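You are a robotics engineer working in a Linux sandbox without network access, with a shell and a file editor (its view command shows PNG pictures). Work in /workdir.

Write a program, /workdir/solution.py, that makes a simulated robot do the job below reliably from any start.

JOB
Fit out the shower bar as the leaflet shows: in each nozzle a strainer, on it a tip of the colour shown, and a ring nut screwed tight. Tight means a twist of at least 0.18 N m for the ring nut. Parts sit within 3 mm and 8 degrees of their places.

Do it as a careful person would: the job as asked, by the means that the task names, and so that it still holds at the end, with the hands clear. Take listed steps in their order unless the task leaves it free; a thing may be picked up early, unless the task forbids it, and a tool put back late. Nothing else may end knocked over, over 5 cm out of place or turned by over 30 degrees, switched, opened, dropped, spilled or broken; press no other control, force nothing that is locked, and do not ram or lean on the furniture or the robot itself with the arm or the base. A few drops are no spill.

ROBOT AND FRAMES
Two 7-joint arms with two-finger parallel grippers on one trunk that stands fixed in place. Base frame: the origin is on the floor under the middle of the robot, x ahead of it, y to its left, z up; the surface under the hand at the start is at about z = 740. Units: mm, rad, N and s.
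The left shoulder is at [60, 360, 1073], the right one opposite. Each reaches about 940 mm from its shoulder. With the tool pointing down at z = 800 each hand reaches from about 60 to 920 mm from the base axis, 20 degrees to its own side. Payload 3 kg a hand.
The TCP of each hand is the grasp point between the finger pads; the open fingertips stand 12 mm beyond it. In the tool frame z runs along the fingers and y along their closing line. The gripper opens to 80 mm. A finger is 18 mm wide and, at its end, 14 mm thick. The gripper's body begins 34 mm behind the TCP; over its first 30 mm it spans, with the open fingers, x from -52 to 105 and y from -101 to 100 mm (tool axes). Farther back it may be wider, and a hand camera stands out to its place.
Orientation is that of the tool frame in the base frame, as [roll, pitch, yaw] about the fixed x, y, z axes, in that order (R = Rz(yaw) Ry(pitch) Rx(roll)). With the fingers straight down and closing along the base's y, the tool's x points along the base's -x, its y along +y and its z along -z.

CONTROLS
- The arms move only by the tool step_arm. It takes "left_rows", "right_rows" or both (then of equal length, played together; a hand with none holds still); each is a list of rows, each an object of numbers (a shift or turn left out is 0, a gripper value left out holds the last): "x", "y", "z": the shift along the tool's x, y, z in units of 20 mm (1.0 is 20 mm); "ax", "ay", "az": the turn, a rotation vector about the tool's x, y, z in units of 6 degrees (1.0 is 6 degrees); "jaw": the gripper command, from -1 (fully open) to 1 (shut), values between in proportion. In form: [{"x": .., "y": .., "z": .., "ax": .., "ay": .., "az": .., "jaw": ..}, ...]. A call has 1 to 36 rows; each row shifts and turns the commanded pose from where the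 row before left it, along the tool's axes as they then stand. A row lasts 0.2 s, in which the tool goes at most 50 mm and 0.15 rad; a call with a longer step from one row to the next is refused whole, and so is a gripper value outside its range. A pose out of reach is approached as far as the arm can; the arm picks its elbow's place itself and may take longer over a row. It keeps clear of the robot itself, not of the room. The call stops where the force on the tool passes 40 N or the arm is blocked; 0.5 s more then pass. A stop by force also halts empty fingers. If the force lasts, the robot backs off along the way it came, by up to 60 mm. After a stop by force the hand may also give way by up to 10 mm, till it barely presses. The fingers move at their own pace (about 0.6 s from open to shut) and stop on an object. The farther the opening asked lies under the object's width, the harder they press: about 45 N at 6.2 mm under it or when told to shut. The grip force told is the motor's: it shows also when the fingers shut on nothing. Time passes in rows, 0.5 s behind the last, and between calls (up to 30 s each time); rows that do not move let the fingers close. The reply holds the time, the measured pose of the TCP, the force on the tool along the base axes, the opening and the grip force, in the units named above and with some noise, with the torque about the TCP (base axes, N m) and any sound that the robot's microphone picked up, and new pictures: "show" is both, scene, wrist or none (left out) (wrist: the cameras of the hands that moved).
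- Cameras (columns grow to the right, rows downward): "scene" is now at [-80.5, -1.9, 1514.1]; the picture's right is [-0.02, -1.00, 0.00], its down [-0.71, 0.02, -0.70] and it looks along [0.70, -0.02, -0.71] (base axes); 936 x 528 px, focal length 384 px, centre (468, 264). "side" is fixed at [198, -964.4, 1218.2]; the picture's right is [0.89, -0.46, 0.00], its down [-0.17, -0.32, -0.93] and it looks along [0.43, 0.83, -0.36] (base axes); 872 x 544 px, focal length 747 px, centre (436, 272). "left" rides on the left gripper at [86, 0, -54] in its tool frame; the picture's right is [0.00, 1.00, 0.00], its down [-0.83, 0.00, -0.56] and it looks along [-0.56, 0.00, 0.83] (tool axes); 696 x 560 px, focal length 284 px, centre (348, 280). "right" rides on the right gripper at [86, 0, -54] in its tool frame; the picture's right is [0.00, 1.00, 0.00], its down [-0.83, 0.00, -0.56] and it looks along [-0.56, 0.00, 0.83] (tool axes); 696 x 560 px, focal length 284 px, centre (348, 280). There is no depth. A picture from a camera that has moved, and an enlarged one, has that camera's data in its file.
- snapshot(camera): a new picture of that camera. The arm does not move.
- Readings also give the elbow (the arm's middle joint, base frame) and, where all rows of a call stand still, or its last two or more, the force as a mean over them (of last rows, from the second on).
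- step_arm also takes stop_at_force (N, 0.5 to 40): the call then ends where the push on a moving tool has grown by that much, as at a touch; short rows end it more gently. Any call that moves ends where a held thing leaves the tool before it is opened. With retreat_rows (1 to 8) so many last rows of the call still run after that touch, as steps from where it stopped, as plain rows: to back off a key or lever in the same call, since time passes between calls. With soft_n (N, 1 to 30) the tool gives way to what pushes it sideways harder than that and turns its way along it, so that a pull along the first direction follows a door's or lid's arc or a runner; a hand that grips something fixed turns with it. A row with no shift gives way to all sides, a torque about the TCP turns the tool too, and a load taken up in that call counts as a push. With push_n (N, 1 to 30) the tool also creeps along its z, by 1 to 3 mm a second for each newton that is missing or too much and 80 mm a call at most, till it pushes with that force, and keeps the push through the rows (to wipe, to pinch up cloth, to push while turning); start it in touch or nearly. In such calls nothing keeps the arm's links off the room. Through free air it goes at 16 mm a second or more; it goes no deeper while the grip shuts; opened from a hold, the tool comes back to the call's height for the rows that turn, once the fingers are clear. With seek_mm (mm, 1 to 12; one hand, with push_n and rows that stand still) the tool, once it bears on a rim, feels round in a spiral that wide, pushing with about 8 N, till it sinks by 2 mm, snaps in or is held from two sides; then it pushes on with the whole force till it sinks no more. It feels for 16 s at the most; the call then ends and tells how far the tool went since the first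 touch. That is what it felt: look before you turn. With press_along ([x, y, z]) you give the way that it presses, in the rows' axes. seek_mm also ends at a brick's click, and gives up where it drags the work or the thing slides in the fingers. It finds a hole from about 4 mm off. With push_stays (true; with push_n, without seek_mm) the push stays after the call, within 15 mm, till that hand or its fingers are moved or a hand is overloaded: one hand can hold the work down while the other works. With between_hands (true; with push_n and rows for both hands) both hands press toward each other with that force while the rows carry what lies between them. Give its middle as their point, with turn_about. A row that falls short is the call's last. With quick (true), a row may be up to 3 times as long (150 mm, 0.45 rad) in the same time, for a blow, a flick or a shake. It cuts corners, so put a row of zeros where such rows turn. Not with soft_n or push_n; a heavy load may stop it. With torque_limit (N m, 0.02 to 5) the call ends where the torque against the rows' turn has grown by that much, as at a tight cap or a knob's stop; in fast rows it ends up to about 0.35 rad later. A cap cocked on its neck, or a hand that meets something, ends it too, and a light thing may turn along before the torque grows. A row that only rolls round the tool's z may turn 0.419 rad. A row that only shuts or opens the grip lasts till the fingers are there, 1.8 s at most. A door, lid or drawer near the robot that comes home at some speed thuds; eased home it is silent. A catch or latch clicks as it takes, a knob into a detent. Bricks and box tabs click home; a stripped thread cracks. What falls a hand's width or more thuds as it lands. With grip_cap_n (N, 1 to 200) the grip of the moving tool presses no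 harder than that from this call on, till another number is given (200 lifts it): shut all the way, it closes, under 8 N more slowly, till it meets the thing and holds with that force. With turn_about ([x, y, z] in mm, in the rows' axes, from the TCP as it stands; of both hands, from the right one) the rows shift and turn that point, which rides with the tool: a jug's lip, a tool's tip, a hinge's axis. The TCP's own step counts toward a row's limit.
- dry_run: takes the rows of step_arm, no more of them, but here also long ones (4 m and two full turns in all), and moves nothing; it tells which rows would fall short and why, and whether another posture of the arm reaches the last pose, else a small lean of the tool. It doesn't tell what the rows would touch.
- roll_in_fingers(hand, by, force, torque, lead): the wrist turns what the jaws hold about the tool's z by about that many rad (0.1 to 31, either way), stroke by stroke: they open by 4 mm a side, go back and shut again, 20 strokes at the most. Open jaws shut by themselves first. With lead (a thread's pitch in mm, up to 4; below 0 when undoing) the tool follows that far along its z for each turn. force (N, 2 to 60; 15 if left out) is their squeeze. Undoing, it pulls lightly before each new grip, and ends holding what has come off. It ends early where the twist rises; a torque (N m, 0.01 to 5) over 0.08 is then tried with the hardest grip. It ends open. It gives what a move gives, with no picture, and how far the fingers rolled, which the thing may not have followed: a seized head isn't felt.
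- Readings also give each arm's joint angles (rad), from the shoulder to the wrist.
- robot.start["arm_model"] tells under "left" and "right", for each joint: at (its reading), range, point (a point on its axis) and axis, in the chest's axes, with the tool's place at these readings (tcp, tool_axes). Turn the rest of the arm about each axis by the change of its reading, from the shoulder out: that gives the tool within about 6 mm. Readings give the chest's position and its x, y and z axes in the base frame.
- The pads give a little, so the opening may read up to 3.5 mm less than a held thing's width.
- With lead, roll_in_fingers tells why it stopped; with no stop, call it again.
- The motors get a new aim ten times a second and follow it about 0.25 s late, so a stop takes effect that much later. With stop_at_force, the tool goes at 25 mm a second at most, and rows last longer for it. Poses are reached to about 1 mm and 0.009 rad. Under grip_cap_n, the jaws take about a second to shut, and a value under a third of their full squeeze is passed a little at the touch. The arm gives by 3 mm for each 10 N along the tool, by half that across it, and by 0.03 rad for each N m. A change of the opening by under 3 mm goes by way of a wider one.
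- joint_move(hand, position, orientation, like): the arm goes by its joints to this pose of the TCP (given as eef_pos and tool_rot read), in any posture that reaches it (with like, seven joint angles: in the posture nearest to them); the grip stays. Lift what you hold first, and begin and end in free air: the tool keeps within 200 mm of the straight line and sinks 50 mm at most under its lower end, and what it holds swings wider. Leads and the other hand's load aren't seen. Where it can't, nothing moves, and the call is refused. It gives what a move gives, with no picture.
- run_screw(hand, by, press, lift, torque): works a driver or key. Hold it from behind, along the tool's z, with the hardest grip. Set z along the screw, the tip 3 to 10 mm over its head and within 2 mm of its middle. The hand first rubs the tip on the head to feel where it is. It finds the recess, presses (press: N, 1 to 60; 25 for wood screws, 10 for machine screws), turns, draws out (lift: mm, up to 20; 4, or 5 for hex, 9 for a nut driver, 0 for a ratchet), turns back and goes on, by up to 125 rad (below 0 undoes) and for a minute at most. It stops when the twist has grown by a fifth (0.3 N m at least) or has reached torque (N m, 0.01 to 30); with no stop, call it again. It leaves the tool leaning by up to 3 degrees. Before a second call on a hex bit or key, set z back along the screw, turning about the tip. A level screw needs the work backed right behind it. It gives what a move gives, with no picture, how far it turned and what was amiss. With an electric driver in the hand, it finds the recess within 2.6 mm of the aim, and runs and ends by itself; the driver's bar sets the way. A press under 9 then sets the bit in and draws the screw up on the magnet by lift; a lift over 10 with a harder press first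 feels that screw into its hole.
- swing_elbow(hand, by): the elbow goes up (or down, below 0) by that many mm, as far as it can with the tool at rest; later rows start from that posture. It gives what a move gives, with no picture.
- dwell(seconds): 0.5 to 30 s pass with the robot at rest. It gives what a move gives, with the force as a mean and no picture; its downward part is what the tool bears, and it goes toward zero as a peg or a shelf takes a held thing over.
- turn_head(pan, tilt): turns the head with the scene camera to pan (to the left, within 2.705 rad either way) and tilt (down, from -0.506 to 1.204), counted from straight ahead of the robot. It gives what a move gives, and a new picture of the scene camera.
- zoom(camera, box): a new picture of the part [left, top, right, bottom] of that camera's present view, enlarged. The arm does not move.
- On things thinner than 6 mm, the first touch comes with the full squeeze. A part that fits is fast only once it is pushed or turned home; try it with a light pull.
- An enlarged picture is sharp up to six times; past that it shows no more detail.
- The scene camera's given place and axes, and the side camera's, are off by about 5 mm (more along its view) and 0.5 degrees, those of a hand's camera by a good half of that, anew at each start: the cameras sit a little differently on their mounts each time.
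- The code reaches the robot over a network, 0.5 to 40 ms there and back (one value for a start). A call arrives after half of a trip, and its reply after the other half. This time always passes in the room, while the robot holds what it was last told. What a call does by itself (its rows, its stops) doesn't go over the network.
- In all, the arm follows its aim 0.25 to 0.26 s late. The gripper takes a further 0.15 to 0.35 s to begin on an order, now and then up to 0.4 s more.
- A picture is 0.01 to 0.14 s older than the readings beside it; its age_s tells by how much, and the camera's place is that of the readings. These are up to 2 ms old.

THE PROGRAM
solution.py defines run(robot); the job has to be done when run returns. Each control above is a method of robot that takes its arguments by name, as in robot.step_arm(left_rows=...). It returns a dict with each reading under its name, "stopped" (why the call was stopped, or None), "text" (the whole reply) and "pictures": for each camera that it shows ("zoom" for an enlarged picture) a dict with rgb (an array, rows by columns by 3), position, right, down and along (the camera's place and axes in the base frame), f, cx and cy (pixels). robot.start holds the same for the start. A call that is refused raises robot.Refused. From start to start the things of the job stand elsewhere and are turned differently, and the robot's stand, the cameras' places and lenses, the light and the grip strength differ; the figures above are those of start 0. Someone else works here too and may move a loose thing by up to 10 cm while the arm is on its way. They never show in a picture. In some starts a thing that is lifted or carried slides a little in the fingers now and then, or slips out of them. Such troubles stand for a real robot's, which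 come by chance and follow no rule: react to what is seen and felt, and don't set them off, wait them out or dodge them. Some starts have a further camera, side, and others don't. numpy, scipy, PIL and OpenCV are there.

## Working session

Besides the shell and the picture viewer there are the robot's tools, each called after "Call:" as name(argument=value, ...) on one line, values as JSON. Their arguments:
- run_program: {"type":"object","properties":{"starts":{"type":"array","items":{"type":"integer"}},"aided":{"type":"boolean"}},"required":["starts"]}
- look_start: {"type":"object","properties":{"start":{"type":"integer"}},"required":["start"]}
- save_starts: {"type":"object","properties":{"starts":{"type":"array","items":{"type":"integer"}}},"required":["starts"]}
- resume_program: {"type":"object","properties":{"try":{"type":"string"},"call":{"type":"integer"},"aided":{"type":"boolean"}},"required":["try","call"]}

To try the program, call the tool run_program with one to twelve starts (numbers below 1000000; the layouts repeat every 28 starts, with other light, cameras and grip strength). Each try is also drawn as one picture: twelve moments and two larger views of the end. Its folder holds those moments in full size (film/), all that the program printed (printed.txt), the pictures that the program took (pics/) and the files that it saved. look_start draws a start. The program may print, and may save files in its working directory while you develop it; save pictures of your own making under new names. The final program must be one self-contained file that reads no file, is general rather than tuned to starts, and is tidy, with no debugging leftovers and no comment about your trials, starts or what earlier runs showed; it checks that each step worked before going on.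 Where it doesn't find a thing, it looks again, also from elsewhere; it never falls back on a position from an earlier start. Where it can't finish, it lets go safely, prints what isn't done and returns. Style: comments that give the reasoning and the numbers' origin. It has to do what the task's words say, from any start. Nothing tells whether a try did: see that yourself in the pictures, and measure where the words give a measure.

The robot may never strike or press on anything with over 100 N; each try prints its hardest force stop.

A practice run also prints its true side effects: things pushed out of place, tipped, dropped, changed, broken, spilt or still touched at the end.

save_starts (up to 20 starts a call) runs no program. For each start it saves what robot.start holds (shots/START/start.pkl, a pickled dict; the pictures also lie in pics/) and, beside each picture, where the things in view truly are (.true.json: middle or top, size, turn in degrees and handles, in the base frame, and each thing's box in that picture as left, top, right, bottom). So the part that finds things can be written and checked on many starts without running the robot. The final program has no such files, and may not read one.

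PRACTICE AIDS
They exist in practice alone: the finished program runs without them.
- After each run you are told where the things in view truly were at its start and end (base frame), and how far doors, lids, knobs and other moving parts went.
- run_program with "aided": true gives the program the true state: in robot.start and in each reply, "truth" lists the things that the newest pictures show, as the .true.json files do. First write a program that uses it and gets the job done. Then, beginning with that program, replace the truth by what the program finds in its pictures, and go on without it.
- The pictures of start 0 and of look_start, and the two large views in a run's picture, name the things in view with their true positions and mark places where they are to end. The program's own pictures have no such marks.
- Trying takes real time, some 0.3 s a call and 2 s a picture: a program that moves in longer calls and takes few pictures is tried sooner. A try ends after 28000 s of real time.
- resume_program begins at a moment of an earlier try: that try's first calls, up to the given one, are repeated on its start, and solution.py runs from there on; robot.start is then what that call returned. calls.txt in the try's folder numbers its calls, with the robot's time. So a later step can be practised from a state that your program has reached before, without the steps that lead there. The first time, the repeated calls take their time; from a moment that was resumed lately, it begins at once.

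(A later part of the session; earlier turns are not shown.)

```bash
cd /workdir && ls && wc -l src/*.py exp/dev.py && cat src/10_base.py src/15_parts.py src/20_vision.py
```

```text
exp
lib0.py
old
pics
runs
shots
solution.py
src
start0
tmp
tools
   61 src/10_base.py
  111 src/15_parts.py
  239 src/20_vision.py
  230 src/30_arm.py
  229 src/40_bench.py
  168 src/50_moves.py
  261 src/60_plan.py
  405 src/70_job.py
   99 exp/dev.py
 1803 total
import math
from dataclasses import dataclass
from functools import cache

import cv2
import numpy as np
from scipy.ndimage import map_coordinates
from scipy.optimize import least_squares, minimize
from scipy.spatial.transform import Rotation

# ---------------------------------------------------------------------------------------------
# Geometry (mm and rad, base frame)
# ---------------------------------------------------------------------------------------------

DEG = math.pi / 180
UP = np.array([0.0, 0.0, 1.0])
LEVEL = np.array([1.0, 1.0, 0.0])        # drops the height from a vector
BENCH_Z = 740.0


def length(v):
    return float(np.linalg.norm(v))


def turn(rotvec):
    return Rotation.from_rotvec(rotvec).as_matrix()


def rotvec(matrix):
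    return Rotation.from_matrix(matrix).as_rotvec()


def wrap(angle, middle=0.0):
    return middle + (angle - middle + math.pi) % (2 * math.pi) - math.pi


def heading(angle):
    return np.array([math.cos(angle), math.sin(angle), 0.0])


def at_height(point, z):
    return np.array([point[0], point[1], z], float)


def tool_axes(yaw, lean):
    """Tool frame with a level closing line. At yaw 0 the hand's camera is on the robot's side;
    lean 0 is fingers down, and more lowers the camera's side."""
    ahead, closing = heading(yaw), heading(yaw + math.pi / 2)
    along = math.sin(lean) * ahead - math.cos(lean) * UP
    return np.stack([-math.cos(lean) * ahead - math.sin(lean) * UP, closing, along], 1)


def frame_along(axis):
    """Some frame whose z is the axis."""
    x = np.cross([0.0, 1.0, 0.0] if abs(axis[1]) < 0.9 else [1.0, 0.0, 0.0], axis)
    x /= length(x)
    return np.stack([x, np.cross(axis, x), axis], 1)


def shortfall(value, wanted):
    return max(0.0, wanted - value)


# ---------------------------------------------------------------------------------------------
# The things of the job. Sizes were measured in enlarged hand camera pictures from several sides.
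# ---------------------------------------------------------------------------------------------

class Shape:
    """A turned part, given by (radius, height over its foot) pairs.

    section goes round the cut face, rings are the edges that show crisply, flanks are the walls
    whose outline shows (the pads hold it by the last), and lumps are the convex pieces that carry
    the part's colour.
    """

    CELL = 0.1

    def __init__(self, section, rings, flanks=(), lumps=()):
        self.rings, self.flanks, self.lumps = rings, flanks, lumps
        self.section = np.array(section, float)
        self.radius, self.height = self.section.max(0)
        # The cut face as a picture, mirrored about the axis and a shade thin, so that the
        # part's own skin does not count as hiding an edge.
        solid = np.zeros((600, 600), np.uint8)
        for side in (-1, 1):
            cv2.fillPoly(solid, [self._cells(self.section * [side, 1])], 1)
        self._solid = cv2.erode(solid, np.ones((5, 5), np.uint8))

    def _cells(self, pairs):
        return np.clip(np.round(pairs / self.CELL) + [300, 100], 0, 599).astype(np.int32)

    def edges(self, eye, above):
        """Points and tangents of the edges seen from the eye, all in the part's own frame."""
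        points, tangents = [], []
        for r, z in self.rings:
            a = np.linspace(0, 2 * math.pi, int(5 * r) + 8, endpoint=False)
            points.append(np.stack([r * np.cos(a), r * np.sin(a), np.full_like(a, z)], 1))
            tangents.append(np.stack([-np.sin(a), np.cos(a), 0 * a], 1))
        for (r0, z0), (r1, z1) in self.flanks:
            cosine = (r0 + (r1 - r0) / (z1 - z0) * (eye[2] - z0)) / (length(eye[:2]) + 1e-6)
            for side in (-1, 1) if abs(cosine) < 1 else ():
                out = heading(math.atan2(eye[1], eye[0]) + side * math.acos(cosine))
                line = np.linspace(r0 * out + z0 * UP, r1 * out + z1 * UP, int(z1 - z0))[1:-1]
                points.append(line)
                tangents.append(np.tile((r1 - r0) / (z1 - z0) * out + UP, (len(line), 1)))
        points, tangents = np.concatenate(points), np.concatenate(tangents)
        rays = (eye - points) / np.linalg.norm(eye - points, axis=1, keepdims=True)
        walk = points[:, None] + rays[:, None] * np.geomspace(0.6, 45, 24)[:, None]
        cells = self._cells(np.stack([np.hypot(walk[..., 0], walk[..., 1]), walk[..., 2]], -1))
        seen = ~self._solid[cells[..., 1], cells[..., 0]].any(1) & (points[:, 2] >= above)
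        return points[seen], tangents[seen]


NOZZLE = Shape(section=[(9.52, -9), (13, -9), (13, -1.1), (11.92, 0), (9.52, 0)],
               rings=[(9.52, 0), (11.92, 0)])
STRAINER = Shape(
    section=[(0, 0), (7, 0), (7.9, 1), (7.9, 23), (10.9, 23), (10.9, 30.8), (10.2, 31.4), (4.4, 31.4), (4.4, 35.4),
             (3.7, 36.3), (0, 36.3)],
    rings=[(7.7, 1.2), (10.9, 22.8), (10.85, 30.8), (3.7, 36.3)],
    flanks=[((7.9, 1), (7.9, 23)), ((10.9, 23), (10.9, 31))],
    lumps=[[(10.9, 23), (10.9, 31)], [(4.4, 31), (4.2, 36)]])
TIP = Shape(
    section=[(5, 0), (11, 0), (11, 4), (8, 4), (8, 18), (6.4, 22), (2.5, 22), (2.5, 6), (5, 6)],
    rings=[(5, 0), (11, 0), (11, 4), (6.4, 22), (2.5, 22)],
    flanks=[((8, 4), (8, 18))],
    lumps=[[(11, 0), (11, 4)], [(8, 4), (8, 18), (6.4, 22)]])
NUT = Shape(
    section=[(13.3, 0), (16.5, 0), (17.6, 1.5), (17.6, 24), (16.5, 25.6), (8.6, 25.6), (8.6, 22), (13.3, 22)],
    rings=[(13.3, 0), (16.5, 0), (16.5, 25.6), (8.6, 25.6)],
    flanks=[((18.2, 1.5), (18.2, 24))],
    lumps=[[(16.5, 0), (18.2, 1.5), (18.2, 24), (16.5, 25.6)]])
SHAPE = {'green': STRAINER, 'red': TIP, 'yellow': TIP, 'blue': TIP, 'black': NUT}


@dataclass(eq=False)
class Part:
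    colour: str
    foot: np.ndarray
    axis: np.ndarray                     # from the foot to the top
    doubt: float = 0.5                   # how far off the place may be, mm

    @property
    def shape(self):
        return SHAPE.get(self.colour, NOZZLE)

    @property
    def middle(self):
        return self.foot + self.axis * self.shape.height / 2

    @property
    def core(self):
        """Middle of what carries the colour: a strainer has it on its collar only."""
        return self.foot + self.axis * 28 if self.shape is STRAINER else self.middle

    @property
    def tilt(self):
        return math.acos(np.clip(self.axis[2], -1, 1))

    def hoops(self, pairs, n=24):
        """Points round the part at these (radius, height) pairs."""
        a = np.linspace(0, 2 * math.pi, n, endpoint=False)
        local = [np.stack([r * np.cos(a), r * np.sin(a), np.full(n, z)], 1) for r, z in pairs]
        return self.foot + np.concatenate(local) @ frame_along(self.axis).T

    def moved(self, shift=0.0, rotation=np.eye(3), pivot=0.0):
        return Part(self.colour, pivot + shift + rotation @ (self.foot - pivot), rotation @ self.axis)

    def copy(self):
        return self.moved()

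    def take_pose(self, other):
        self.foot, self.axis, self.doubt = other.foot, other.axis, other.doubt


# ---------------------------------------------------------------------------------------------
# Pictures
# ---------------------------------------------------------------------------------------------

class Camera:
    """A pinhole camera. Pixel (0, 0) spans 0..1, so its middle is at 0.5."""

    def __init__(self, origin, axes, f, centre):
        self.origin, self.axes, self.f, self.centre = origin, axes, f, centre

    def remounted(self, mount):
        """The camera shifted (mm) and turned (rad) in its own axes."""
        return Camera(self.origin + self.axes @ mount[:3], self.axes @ turn(mount[3:]), self.f, self.centre)

    def depth(self, points):
        return (points - self.origin) @ self.axes[:, 2]

    def scale(self, point):
        """Pixels to the mm at that point."""
        return self.f / max(self.depth(point), 1.0)

    def project(self, points):
        d = (points - self.origin) @ self.axes
        return self.centre + self.f * d[..., :2] / np.maximum(d[..., 2:], 1.0)

    def ray(self, pixel):
        d = self.axes @ np.append((pixel - self.centre) / self.f, 1.0)
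        return d / length(d)

    def on_level(self, pixel, z):
        d = self.ray(pixel)
        return self.origin + d * (z - self.origin[2]) / min(d[2], -1e-3)


def sample(image, pixels):
    at = [pixels[..., 1] - 0.5, pixels[..., 0] - 0.5]
    return np.stack([map_coordinates(layer, at, order=1) for layer in cv2.split(image)], -1)


def pixels_of(mask):
    return np.argwhere(mask)[:, ::-1] + 0.5


def tint_of(rgb):
    log = np.log(cv2.GaussianBlur(rgb.astype(np.float32), (0, 0), 0.8) + 8)
    return np.dstack([log[..., 0] - log[..., 1], log[..., 2] - log[..., 1], log[..., 1]])


class View:
    """A picture with its camera.

    Colours are judged as log(R/G), log(B/G) and log G less the same for the bench's wood, which
    takes out colour cast and exposure. `hidden` marks where the hand is in the way.
    """

    def __init__(self, rgb, camera, wood):
        self.rgb, self.camera = rgb, camera
        self.size = np.array(rgb.shape[1::-1])
        self.tint = tint_of(rgb) - wood
        self.hidden = self.cover([])
        self.hand_tcp = self.hand_axes = None
        self._edges = None

    def shows(self, points, margin=2):
        pixels = self.camera.project(points)
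        return ((pixels >= margin) & (pixels < self.size - margin)).all(-1) & (self.camera.depth(points) > 5)

    def cover(self, lumps):
        """The pixels covered by convex lumps, each given by points on it."""
        mask = np.zeros(self.rgb.shape[:2], np.uint8)
        for points in lumps:
            pixels = self.camera.project(points[self.camera.depth(points) > 3]) - 0.5
            if len(pixels) > 2:
                hull = cv2.convexHull(np.round(np.clip(pixels, -2e4, 2e4) * 8).astype(np.int32))
                cv2.fillConvexPoly(mask, hull, 1, shift=3)
        return mask > 0

    def outline(self, part):
        return self.cover([part.hoops(lump) for lump in part.shape.lumps])

    def mask(self, colour):
        """The limits lie about halfway between the wood and each colour."""
        red, blue, light = cv2.split(self.tint)
        if colour == 'green':
            return (red < -0.4) & (blue < 0.25)
        if colour == 'red':
            return red > 0.45
        if colour == 'blue':
            return (red < -0.3) & (blue > 0.55)
        if colour == 'yellow':
            return (blue < -0.4) & (abs(red) < 0.35)
        if colour == 'black':
            return (light - 2 * blue < -1.15) & (light < -0.35) & (abs(red + 0.1) < 0.3) & (blue < 0.55)
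        return (blue > 0.16) & (light > -0.2) & (abs(red + 0.15) < 0.25)     # pale paper or plastic

    def patches(self, colour, blind):
        """The connected patches of a colour, each made convex: a nut's top often looks grey."""
        mask = (self.mask(colour) & ~blind).astype(np.uint8)
        if colour == 'black':            # thin dark seams and rims are not nuts
            mask = cv2.morphologyEx(mask, cv2.MORPH_OPEN, np.ones((3, 3), np.uint8))
        for contour in cv2.findContours(mask, cv2.RETR_EXTERNAL, cv2.CHAIN_APPROX_SIMPLE)[0]:
            if cv2.contourArea(contour) > 20:
                yield cv2.fillConvexPoly(np.zeros_like(mask), cv2.convexHull(contour), 1) > 0

    def edges(self, scale):
        """Gradient products xx, xy, yy: sharp, and levelled off and widened for a coarse search."""
        if self._edges is None:
            sigma = max(0.8, 0.12 * scale)
            image = cv2.GaussianBlur(self.rgb.astype(np.float32), (0, 0), sigma)
            light = cv2.GaussianBlur(image, (0, 0), 4 * sigma) + 10
            # Scaled so that a step by a given share of the light reads as about that share.
            gy, gx = (g * 2.5 * sigma / light for g in np.gradient(image, axis=(0, 1)))
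            sharp = np.dstack([(gx * gx).sum(-1), (gx * gy).sum(-1), (gy * gy).sum(-1)])
            # Levelling keeps the glints on the pipe from outvoting the faint edges of a dark part.
            even = sharp / (sharp[..., :1] + sharp[..., 2:] + 0.12 ** 2)
            self._edges = sharp, cv2.GaussianBlur(even, (0, 0), 0.25 * scale)
        return self._edges


def across(products, normals):
    """Squared gradient along the normals."""
    x, y = normals[..., 0], normals[..., 1]
    return products[..., 0] * x * x + 2 * products[..., 1] * x * y + products[..., 2] * y * y


@dataclass
class Marks:
    """Where the edges of a part were found in one view."""
    points: np.ndarray                   # on the part as it was supposed to lie
    normals: np.ndarray
    pixels: np.ndarray
    weights: np.ndarray
    scale: float
    support: float                       # near 0 on bare wood, 0.4 to 0.9 on the part

    def misfit(self, camera, points):
        """Distances across the edges. A stray edge counts less from 0.15 mm on, and as errors
        along one edge hang together, the whole view weighs like 16 points good to 0.15 mm."""
        mm = ((camera.project(points) - self.pixels) * self.normals).sum(1) / self.scale
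        share = self.weights / (self.weights.sum() + 1e-6)
        return np.sign(mm) * np.sqrt(np.log1p((mm / 0.15) ** 2) * 16 * share)


def find_marks(view, part, span, roam=0.0, above=-1.0):
    """Slide the part's edges over the picture by up to `roam` mm to where they agree best with
    it, then look for the strongest edge within `span` mm across each."""
    frame = frame_along(part.axis)
    points, tangents = part.shape.edges((view.camera.origin - part.foot) @ frame, above)
    points, tangents = part.foot + points @ frame.T, tangents @ frame.T
    scale = view.camera.scale(part.middle)
    pixels = view.camera.project(points)
    along = view.camera.project(points + 0.1 * tangents) - pixels
    along /= np.linalg.norm(along, axis=1, keepdims=True) + 1e-9
    normals = along[:, ::-1] * [1, -1]
    sharp, wide = view.edges(scale)

    ticks = np.arange(-roam, roam + 0.01, 0.4) * scale
    shifts = np.stack(np.meshgrid(ticks, ticks), -1).reshape(-1, 1, 2)
    cells = np.clip(pixels + shifts, 0, view.size - 1).astype(int)
    products = wide[cells[..., 1], cells[..., 0]]
    votes = (across(products, normals) - across(products, along)).sum(1) / max(len(points), 1)
    pixels = pixels + shifts[votes.argmax()]

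    steps = np.linspace(-span, span, 25)
    trail = pixels[:, None] + normals[:, None] * (steps * scale)[:, None]
    strength = np.sqrt(np.maximum(across(sample(sharp, trail), normals[:, None]), 0))
    peak, rows = strength.argmax(1), np.arange(len(points))
    weights = np.minimum(strength[rows, peak], 0.3) * (peak > 0) * (peak < len(steps) - 1)
    return Marks(points, normals, trail[rows, peak], weights, scale, float(votes.max()))


def fit_part(views, guess, slack, roam, frame=np.eye(3), pivot=None, above=-1.0):
    """The pose that puts the part's edges on those in the views, and how well they support it.

    slack holds how far the guess may be off: three shifts (mm) and three turns (rad, about the
    pivot) in the axes of the frame. Edges lower on the part than `above` are taken as hidden.
    """
    pivot = guess.middle if pivot is None else pivot
    slack = np.asarray(slack, float)

    def motion(q):
        return frame @ (q * slack)[:3], turn(frame @ (q * slack)[3:])

    def misfit(q):
        shift, rotation = motion(q)
        return np.concatenate([q] + [m.misfit(view.camera, pivot + shift + arms @ rotation.T)
                                     for view, m, arms in seen])

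    q = np.zeros(6)
    for span, reach in ((0.9, roam), (0.7, 0.0), (0.45, 0.0)):
        shift, rotation = motion(q)
        marks = [find_marks(view, guess.moved(shift, rotation, pivot), span, reach, above) for view in views]
        seen = [(view, m, (m.points - pivot - shift) @ rotation) for view, m in zip(views, marks)]
        q = least_squares(misfit, q, max_nfev=25).x
    part = guess.moved(*motion(q), pivot)
    return part, float(np.mean([find_marks(view, part, 0.3, 0.0, above).support for view in views]))


COMPASS = np.array([heading(a)[:2] for a in np.arange(24) * 15 * DEG])


def extent(pixels):
    """How far a convex outline reaches in each of 24 directions."""
    return (pixels @ COMPASS.T).max(0)


def outline_misfit(view, patch_extent, part):
    """By how many mm the part, posed so, would stand out from its patch, in each direction."""
    pixels = view.camera.project(part.hoops(sum(part.shape.lumps, [])))
    return (extent(pixels) - patch_extent) / view.camera.scale(part.core)


def any_pose(views, patches, colour):
    """The pose of a part that may lie any way, from its patches in two views.

    The outline gives a few likely poses; the edges sharpen them and tell a nut's ends apart.
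    """
    # The point nearest to both rays through the patches' middles.
    aside = [np.eye(3) - np.outer(ray, ray)
             for ray in (view.camera.ray(pixels_of(patch).mean(0)) for view, patch in zip(views, patches))]
    core = np.linalg.solve(sum(aside), sum(a @ view.camera.origin for a, view in zip(aside, views)))
    extents = [extent(pixels_of(patch)) for patch in patches]

    def posed(q, axis):
        part = Part(colour, core + q[:3], turn(frame_along(axis)[:, :2] @ q[3:] / 15) @ axis)
        return part.moved(part.foot - part.core)

    def misfit(q, axis):
        return np.concatenate([outline_misfit(view, e, posed(q, axis)) for view, e in zip(views, extents)])

    likely = []
    for axis in [UP, -UP] + [heading(a) for a in np.arange(8) * 45 * DEG]:
        fit = least_squares(misfit, np.zeros(5), args=(axis,), loss='cauchy', f_scale=0.6, max_nfev=25)
        part = posed(fit.x, axis)
        if all(part.axis @ other.axis < math.cos(6 * DEG) for other in likely):
            likely.append(part)
    return max((fit_part(views, part, (2, 2, 2, 0.1, 0.1, 0.1), 2.4) for part in likely), key=lambda fit: fit[1])
```

```bash
cd /workdir && cat src/30_arm.py src/40_bench.py
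```

```text
# ---------------------------------------------------------------------------------------------
# The arms
# ---------------------------------------------------------------------------------------------

CAMERA_PLACE = np.array([86.0, 0.0, -54.0])


def swept(outline, y0, y1, spacing=2.0):
    """Points on a line through (x, z) corners of the tool frame, swept from y0 to y1."""
    line = np.concatenate([np.linspace(a, b, math.ceil(math.dist(a, b) / spacing) + 1)
                           for a, b in zip(outline, outline[1:])])
    return np.array([(x, y, z) for y in np.linspace(y0, y1, math.ceil(abs(y1 - y0) / (2.5 * spacing)) + 1)
                     for x, z in line])


# The hand's underside, from the robot's description, pictures of its profile and touches on the bar.
HAND_BODY = np.concatenate([
    swept([(-27, -105), (-19, -60), (-17.5, -37), (-15, -34.5), (15, -34.5), (17.5, -37), (19, -60), (27, -105)], -101, 101),
    swept([(-52, -84), (-52, -45), (-20, -45)], -18, 18),                                       # plug
    swept([(28, -87), (77, -66)], -6, 6),                                                       # stalk
    swept([(73, -63), (95, -50), (110, -71), (90, -86)], -14, 14),                              # camera
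    swept([(-46, -250), (-46, -110), (46, -110), (46, -250)], -96, 96, 12)])                    # wrist


def fingers(opening, spacing=2.0, margin=0.0):
    """Each finger in three steps: 18 x 14 mm at its end, and cranked outwards above the pad."""
    steps = ((9.0, 14, 12, -8), (9.5, 19, -8, -15), (10.5, 25, -15, -35))     # half width, thickness, from z, to z
    return [swept([(-x - margin, z1), (-x - margin, z0 + margin), (x + margin, z0 + margin), (x + margin, z1)],
                  side * (opening / 2 - margin), side * (opening / 2 + y + margin), spacing)
            for x, y, z0, z1 in steps for side in (-1, 1)]


@cache
def hand_skin(opening):
    return np.concatenate([HAND_BODY] + fingers(opening))


def clearance(pose, skin, blocks):
    """The gap between the hand and the nearest block, as far as it is under 16 mm."""
    points, gap = pose.carry(skin), 16.0
    for block in blocks:
        # Every 29th point is enough to tell a block that is far off.
        if block.clearance(points[::29]) < gap + 30:
            near = points if block.slope else points[points[:, 2] < block.top + block.dome + max(gap, 0)]
            gap = min(gap, block.clearance(near)) if len(near) else gap
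    return gap


@dataclass
class Pose:
    tcp: np.ndarray
    yaw: float = 0.0
    lean: float = 0.0

    @property
    def axes(self):
        return tool_axes(self.yaw, self.lean)

    def shifted(self, shift):
        return Pose(self.tcp + shift, self.yaw, self.lean)

    def carry(self, points):
        """From the tool frame to the base frame."""
        return self.tcp + points @ self.axes.T

    def steps_to(self, other, pace):
        """Poses on the straight way to the other, `pace` mm and 0.13 rad apart at most."""
        shift, yaw, lean = other.tcp - self.tcp, other.yaw - self.yaw, other.lean - self.lean
        count = max(1, math.ceil(max(length(shift) / pace, math.hypot(yaw, lean) / 0.13)))
        return [Pose(self.tcp + s * shift, self.yaw + s * yaw, self.lean + s * lean)
                for s in np.arange(1, count + 1) / count]


class Arm:
    """One arm with its gripper and its camera."""

    def __init__(self, robot, side):
        self.robot, self.side = robot, side
        self.sign = 1 if side == 'left' else -1
        self.shoulder = np.array([60.0, 360.0 * self.sign, 1073.0])
        self.mount = np.zeros(6)         # how the camera really sits, see Crew.calibrate
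        self.offset = np.zeros(3)        # from this arm's figures to the frame both arms share
        self.wood = np.zeros(3)
        picture = robot.start['pictures'][side]
        told = self.told_camera(picture)
        # The pose readings and the camera's told place differ by a steady mm or two.
        self.bias = np.zeros(3)
        self.note(robot.start)
        self.bias = told.origin - self.tcp - self.axes @ CAMERA_PLACE
        self.lens = Camera(CAMERA_PLACE, self.axes.T @ told.axes, told.f, told.centre)
        self.size = np.array(picture['rgb'].shape[1::-1])
        self.forget_aim()

    # --- readings ---

    def note(self, reply):
        self.reply = reply
        self.axes = Rotation.from_euler('xyz', reply[self.side + '_tool_rot']).as_matrix()
        self.opening = reply[self.side + '_gripper_width']
        self.force = np.array(reply[self.side + '_wrist_force'])
        self.moment = np.array(reply[self.side + '_moment'])

    @property
    def tcp(self):
        return self.reply[self.side + '_eef_pos'] + self.bias + self.offset

    @property
    def pose(self):
        yaw = wrap(math.atan2(-self.axes[0, 1], self.axes[1, 1]), self.middle_yaw(self.tcp))
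        return Pose(self.tcp, yaw, math.atan2(self.axes[:, 2] @ heading(yaw), -self.axes[2, 2]))

    def forget_aim(self):
        """Rows count from the commanded pose. After a stop that is the measured one."""
        self.aim_tcp, self.aim_axes = self.tcp - self.offset, self.axes

    # --- reach ---

    def azimuth(self, point):
        return math.atan2(point[1] - self.shoulder[1], point[0] - self.shoulder[0])

    def middle_yaw(self, point):
        """The last joint turns 164 degrees each way from here, by the arm model's ranges."""
        return self.azimuth(point) - self.sign * 45 * DEG

    def spare_reach(self, pose):
        """How far the pose is from the arm's limits, in mm. By the arm model the wrist's centre lies
        207 mm back along the tool and 88 mm to the side, and 220 to 719 mm from the shoulder. Of
        the last joint's turn, 1.6 degrees count as a mm."""
        along = pose.axes[:, 2]
        span = pose.tcp - 207 * along - self.shoulder
        wrist = math.hypot(span @ along, math.sqrt(span @ span - (span @ along) ** 2) - 88)
        return min(719 - wrist, wrist - 280, (164 - abs(pose.yaw - self.middle_yaw(pose.tcp)) / DEG) / 1.6)

    # --- moving ---

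    def rows(self, frames):
        """Rows that take the commanded pose through these (tcp, axes)."""
        rows, tcp, axes = [], self.aim_tcp + self.offset, self.aim_axes
        for next_tcp, next_axes in frames:
            step = np.append(axes.T @ (next_tcp - tcp) / 20, rotvec(axes.T @ next_axes) / (6 * DEG))
            rows.append(dict(zip(('x', 'y', 'z', 'ax', 'ay', 'az'), np.round(step, 5).tolist())))
            tcp, axes = next_tcp, next_axes
        return rows

    def play(self, frames, opening=None, **options):
        """Run through the frames, a row each. Returns why the robot stopped, or None."""
        for first in range(0, len(frames), 36):
            batch = frames[first:first + 36]
            rows = self.rows(batch)
            if opening is not None:
                rows[0]['jaw'] = 1 - opening / 40
            self.note(self.robot.step_arm(**{self.side + '_rows': rows}, **options))
            self.aim_tcp, self.aim_axes = batch[-1][0] - self.offset, batch[-1][1]
            if self.reply['stopped']:
                self.forget_aim()
                return self.reply['stopped']
        return None

    def follow(self, poses, pace=40.0, **options):
        """Straight legs through the poses. A row's rest at each keeps the arm from cutting the
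        corner, and two at the end let it come to rest for a picture."""
        steps = []
        for start, end in zip([self.pose] + poses, poses):
            if length(end.tcp - start.tcp) + 100 * length(rotvec(end.axes @ start.axes.T)) > 2:
                steps += start.steps_to(end, pace) + [end]
        return self.play([(step.tcp, step.axes) for step in steps + poses[-1:]], **options)

    def slide(self, shift, pace, **options):
        """A straight move from the commanded pose, which keeps what settle has made up for."""
        count = max(1, math.ceil(length(shift) / pace))
        start = self.aim_tcp + self.offset
        return self.play([(start + shift * (k + 1) / count, self.aim_axes) for k in range(count)], **options)

    def settle(self, pose):
        """The arm comes to rest in steps of about 1 mm and 0.009 rad: go to the nearest."""
        for _ in range(5):
            shift, spin = pose.tcp - self.tcp, rotvec(pose.axes @ self.axes.T)
            shift = np.where(abs(shift) > [0.55, 0.55, 1.2], np.round(shift), 0)
            spin = np.where(abs(spin) > 0.0065, spin, 0)
            if not (shift.any() or spin.any()) or length(shift) > 20 or length(spin) > 0.1:
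                return
            if self.play([(self.aim_tcp + self.offset + shift, turn(spin) @ self.aim_axes)]):
                return

    def twist(self, angle, pace=0.14, sink=0.0, **options):
        """Turn about the vertical through the TCP (anticlockwise from above) and sink meanwhile."""
        count = max(1, math.ceil(abs(angle) / pace))
        tcp, axes = self.aim_tcp + self.offset, self.aim_axes
        return self.play([(tcp - s * sink * UP, turn(s * angle * UP) @ axes)
                          for s in np.arange(1, count + 1) / count], **options)

    def grip(self, opening, squeeze=200):
        self.slide(np.zeros(3), 1, opening=opening, grip_cap_n=squeeze)

    # --- looking ---

    def told_camera(self, picture):
        axes = np.stack([picture['right'], picture['down'], picture['along']], 1)
        return Camera(picture['position'] + self.offset, axes, float(picture['f']),
                      np.array([picture['cx'], picture['cy']], float))

    def camera_at(self, tcp, axes):
        lens = self.lens
        return Camera(tcp + axes @ lens.origin, axes @ lens.axes, lens.f, lens.centre).remounted(self.mount)

    def view(self, picture, opening):
        told = self.told_camera(picture)
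        view = View(picture['rgb'], told.remounted(self.mount), self.wood)
        view.hand_axes = told.axes @ self.lens.axes.T
        view.hand_tcp = told.origin - view.hand_axes @ CAMERA_PLACE
        lumps = fingers(opening, 50, 2.0) + [swept([(-21, -44), (-21, -35), (21, -35), (21, -44)], -101, 101, 50)]
        view.hidden = view.cover([view.hand_tcp + lump @ view.hand_axes.T for lump in lumps])
        return view

    def snapshot(self):
        return self.robot.snapshot(camera=self.side)['pictures'][self.side]

    def zoom(self, point, radius):
        """An enlarged picture of all within `radius` of the point, six times at most."""
        camera = self.camera_at(self.tcp, self.axes)
        share = np.clip(2 * radius * camera.scale(point) / self.size[1], 1 / 6, 1)
        half = self.size * share / 2
        middle = np.clip(camera.project(point), half, self.size - half)
        box = np.round(np.append(middle - half, middle + half)).astype(int).tolist()
        return self.robot.zoom(camera=self.side, box=box)['pictures']['zoom']

    def look(self, point=None, radius=None):
        return self.view(self.snapshot() if point is None else self.zoom(point, radius), self.opening)


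# ---------------------------------------------------------------------------------------------
# What stands on the bench
# ---------------------------------------------------------------------------------------------

NOZZLE_Z = BENCH_Z + 68.0
NOZZLE_PITCH = 70.0
WALL_Y = 690.0                           # the room's wall, left of the bar's middle
# Height of a part's foot over the nozzle's rim once it is in its place. The nut first rests on
# the thread, and two turns of 2 mm bring it down to its stop.
SEAT = {STRAINER: -22.5, TIP: 8.7, NUT: -5.2}
NUT_TIGHT = -9.3
# A part is let go this far over its seat and drops home by itself. For the strainer that keeps the
# fingertips, which reach below its collar, off the nozzle.
RELEASE = {STRAINER: 6.0, TIP: 1.0, NUT: 1.0}


@dataclass
class Block:
    """Something in the way: a box on the bench, grown sideways by `rounding` and all round by
    `dome`. Its top may slope up along its own x. As nothing overhangs, a hand that is clear of a
    block can also rise straight up from there."""
    centre: np.ndarray
    angle: float
    half: tuple
    top: float
    rounding: float = 0.0
    dome: float = 0.0
    slope: float = 0.0

    def roof(self, x):
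        return self.top + self.slope * np.clip(x + self.half[0], 0, 2 * self.half[0])

    def clearance(self, points):
        x, y = points[:, 0] - self.centre[0], points[:, 1] - self.centre[1]
        cos, sin = math.cos(self.angle), math.sin(self.angle)
        x, y = cos * x + sin * y, cos * y - sin * x
        aside = corner_distance(abs(x) - self.half[0], abs(y) - self.half[1]) - self.rounding
        if self.slope:
            return float(np.maximum(aside, (points[:, 2] - self.roof(x)) / math.hypot(1, self.slope)).min())
        return float(corner_distance(aside, points[:, 2] - self.top).min()) - self.dome

    def hull(self, margin):
        ring = np.array([heading(a) for a in (np.arange(12) + 0.5) * 30 * DEG])
        rim = np.sign(ring) * [*self.half, 0] + ring * (self.rounding + self.dome + margin)
        lid = rim + np.outer(self.roof(rim[:, 0]) + 0.75 * self.dome + margin - BENCH_Z, UP)
        return at_height(self.centre, BENCH_Z) + np.concatenate([rim, lid]) @ turn(self.angle * UP).T


def corner_distance(a, b):
    """Distance from the quarter plane a <= 0, b <= 0; below 0 inside it."""
    return np.hypot(np.maximum(a, 0), np.maximum(b, 0)) + np.minimum(np.maximum(a, b), 0)


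def block_of(part):
    top = part.hoops(part.shape.section)[:, 2].max()
    half = part.shape.height / 2 * math.sin(part.tilt)
    return Block(part.middle, math.atan2(part.axis[1], part.axis[0]), (half, 0), top, part.shape.radius + 1)


@dataclass
class Fixture:
    """Where a big thing stands. Its own x runs away from the robot, its y along its length."""
    centre: np.ndarray
    angle: float

    def point(self, x, y, z=BENCH_Z):
        return at_height(self.centre + turn(self.angle * UP) @ [x, y, 0], z)

    def block(self, x, y, half, height, **form):
        return Block(self.point(x, y), self.angle, half, BENCH_Z + height, **form)


def find_fixture(views, colour, levels, inside, outside, x_range, max_angle, known=()):
    """Lay a pattern of boxes (x0, x1, y0, y1) on a plan of the bench: those `inside` should have
    the colour at all the levels, those `outside` not. The `known` blocks are left out. Returns the
    best place and its score, 1 for a full match."""
    cell, half = 2.0, np.array([130, 270])
    x, y = np.meshgrid(np.arange(x_range[0] - half[0], x_range[1] + half[0], cell),
                       np.arange(-850, 850, cell), indexing='ij')
    coloured, seen = np.zeros(x.shape), np.zeros(x.shape)
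    for view in views:
        mask, match, visible = view.mask(colour), True, True
        hidden = view.hidden | view.cover([block.hull(2.0) for block in known])
        for z in levels:
            points = np.stack([x, y, np.full_like(x, z)], -1)
            column, row = np.moveaxis(np.clip(view.camera.project(points), 0, view.size - 1).astype(int), -1, 0)
            visible = visible & view.shows(points) & ~hidden[row, column]
            match = match & mask[row, column]
        coloured += match & visible
        seen += visible
    plan = ((2 * coloured - seen) / np.maximum(seen, 1)).astype(np.float32)

    u, v = np.meshgrid(*(np.arange(-h, h + 1, cell) for h in half), indexing='ij')
    best = (None, -1.0)
    for angle in np.arange(-max_angle, max_angle + 0.1, 1.5) * DEG:
        a, b = u * math.cos(angle) + v * math.sin(angle), v * math.cos(angle) - u * math.sin(angle)
        yes, no = (sum((a >= x0) & (a < x1) & (b >= y0) & (b < y1) for x0, x1, y0, y1 in boxes)
                   for boxes in (inside, outside))
        pattern = (yes / yes.sum() - no / no.sum()) / 2
        scores = cv2.matchTemplate(plan, pattern.astype(np.float32), cv2.TM_CCORR)
        at = np.unravel_index(scores.argmax(), scores.shape)
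        if scores[at] > best[1]:
            best = Fixture(np.array([x[at] + half[0], y[at] + half[1], BENCH_Z]), angle), float(scores[at])
    return best


class Bench:
    """The fixtures, the loose parts as last seen, and what sits on each nozzle."""

    def __init__(self):
        self.bar = self.leaflet = self.holder = None
        self.loose = []
        self.ghosts = []                 # sightings that a close look did not bear out
        self.stacks = [[] for _ in range(5)]

    def nozzle(self, index):
        """The nozzle as a part whose foot is the middle of its rim; counted from the robot's right."""
        return Part('steel', self.bar.point(0, (index - 2) * NOZZLE_PITCH, NOZZLE_Z), UP)

    def fitted(self):
        return [part for stack in self.stacks for part in stack]

    # --- the fixtures ---

    def find_bar(self, views):
        """By its two green clamps, 64 x 22 mm, 48 high and 352 apart. Good to about 10 mm."""
        ends = (-176, 176)
        around = [(x - 8, x + 8, y - 11, y + 11) for x in (-38, 38) for y in ends]
        around += [(-32, 32, y + side - 5, y + side + 5) for y in ends for side in (-16, 16)]
        bar, score = find_fixture(views, 'green', (BENCH_Z + 7, BENCH_Z + 44),
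                                  [(-27, 27, y - 7, y + 7) for y in ends], around, (500, 950), 15)
        self.bar = bar if score > 0.2 else None

    def find_leaflet_and_holder(self, views):
        """The leaflet by its pale lower edge, 418 mm long, behind the bar; then the white holder."""
        self.leaflet = self.holder = None
        x = self.bar.centre[0]
        leaflet, score = find_fixture(
            views, 'pale', (BENCH_Z + 2,), [(2, 22, -209, 209)],
            [(-22, -2, -209, 209), (2, 14, -260, -215), (2, 14, 215, 260)], (x + 40, x + 300), 30, self.fixed_blocks())
        self.leaflet = leaflet if score > 0.3 else None
        around = [(-32, -22, -115, 115), (22, 32, -115, 115), (-20, 20, -140, -117), (-20, 20, 117, 140)]
        holder, score = find_fixture(views, 'pale', (BENCH_Z + 5, BENCH_Z + 14), [(-20, 20, -115, 115)],
                                     around, (400, 950), 30, self.fixed_blocks())
        self.holder = holder if score > 0.5 else None

    def fixed_blocks(self, colour=None):
        """The fixtures, or those of them that show this colour. Nearly all show black somewhere."""
        bar = self.bar
        blocks = [(bar.block(0, 0, (0, 185), 25, dome=16.8), ''),                                   # pipe
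                  (bar.block(0, -209, (19, 9), 44), 'yellow red'),                                  # brass cap
                  (bar.block(0, 203, (25, 3), 50), '')]                                             # flange
        for y in (-176, 176):                                                                       # clamps, bolts
            blocks += [(bar.block(0, y, (32, 11), 48), 'green'), (bar.block(0, y, (25, 0), 52, rounding=5), '')]
        blocks += [(Block(self.nozzle(i).foot, 0, (0, 0), NOZZLE_Z, 13), '') for i in range(5)]
        if self.leaflet:                                       # 265 mm high, leaning back by 30 degrees
            sheet = self.leaflet.block(70, 0, (76, 218), 0, slope=1 / math.tan(30 * DEG))
            blocks.append((sheet, 'green red yellow blue'))
        if self.holder and colour != 'black':
            blocks.append((self.holder.block(0, 0, (21, 117), 15), ''))
        return [block for block, colours in blocks if colour in (None, 'black') or colour in colours]

    def blocks(self, but=()):
        """All that a hand has to keep clear of."""
        wall = self.bar.block(0, WALL_Y + 100, (900, 100), 1000)
        return self.fixed_blocks() + [wall] + [block_of(p) for p in self.loose + self.fitted() if p not in but]

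    def blocks_round(self, index, but=()):
        """The same for work on one nozzle."""
        foot = self.nozzle(index).foot
        return [block for block in self.blocks(but) if not block.rounding or length((block.centre - foot) * LEVEL) > 10]

    def way_out(self, part):
        """The shift that draws a part out from under the bulge of the pipe and its ends."""
        rim = (part.hoops(part.shape.section) - self.bar.centre) @ turn(self.bar.angle * UP)
        side = math.copysign(1, rim[:, 0].mean())
        under = rim[(rim[:, 1] > -220) & (rim[:, 1] < 208) & (rim[:, 2] < 25)]
        depth = (np.where(under[:, 1] > 198, 27, 21) - side * under[:, 0]).max(initial=0)
        return side * depth * heading(self.bar.angle) * (abs(rim[:, 0].mean()) > 15)

    def has_room(self, point):
        """On this bench's top, which reaches from 490 mm before the bar to 330 behind it."""
        x, y, _ = (point - self.bar.centre) @ turn(self.bar.angle * UP)
        return -490 < x < 320 and abs(y) < 635

    # --- the loose parts ---

    def blind(self, view, colour=None):
        """Where the view tells nothing of loose parts (of this colour)."""
        blocks = self.fixed_blocks(colour) + [block_of(p) for p in self.fitted() if colour in (None, p.colour)]
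        return view.hidden | view.cover([block.hull(2.0) for block in blocks])

    def sightings(self, view, colour):
        """Patches of the colour with about a part's size, taken for upright parts."""
        shape, blind = SHAPE[colour], self.blind(view, colour)
        rim = cv2.dilate(np.pad(blind, 1, constant_values=True).astype(np.uint8), np.ones((5, 5)))[1:-1, 1:-1] > 0
        height = np.mean([z for _, z in shape.lumps[0]]) if shape is STRAINER else 0.45 * shape.height
        for patch in view.patches(colour, blind):
            spot = view.camera.on_level(pixels_of(patch).mean(0), BENCH_Z + height)
            if not self.has_room(spot):
                continue
            part = Part(colour, at_height(spot, BENCH_Z), UP)
            outline = view.outline(part)
            if 0.3 < patch.sum() / max(outline.sum(), 1) < 2.2 and outline[patch].mean() > 0.45:
                cut_off = (patch & rim).any()
                part.doubt = 2.5 / view.camera.scale(spot) + cut_off * shape.radius
                yield part

    def update(self, view):
        """Take in a wide view: better places, new parts, and parts that are no longer there."""
        in_the_open = ~self.blind(view)
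        for colour in SHAPE:
            for sighting in self.sightings(view, colour):
                def gap(part):
                    return length((part.core - sighting.core) * LEVEL) - part.doubt - sighting.doubt
                known = min((p for p in self.loose + self.ghosts if p.colour == colour), key=gap, default=None)
                if known is None or gap(known) > 9:
                    self.loose.append(sighting)
                elif sighting.doubt < known.doubt:
                    known.take_pose(sighting)
            mask = view.mask(colour)
            others = view.cover([block_of(p).hull(0) for p in self.loose if p.colour != colour])
            for part in [p for p in self.loose if p.colour == colour and view.shows(p.core, 15)]:
                outline = view.outline(part)
                if (view.camera.scale(part.core) > 0.7 and (in_the_open & ~others)[outline].mean() > 0.8
                        and mask[outline].mean() < 0.05):
                    self.loose.remove(part)
```

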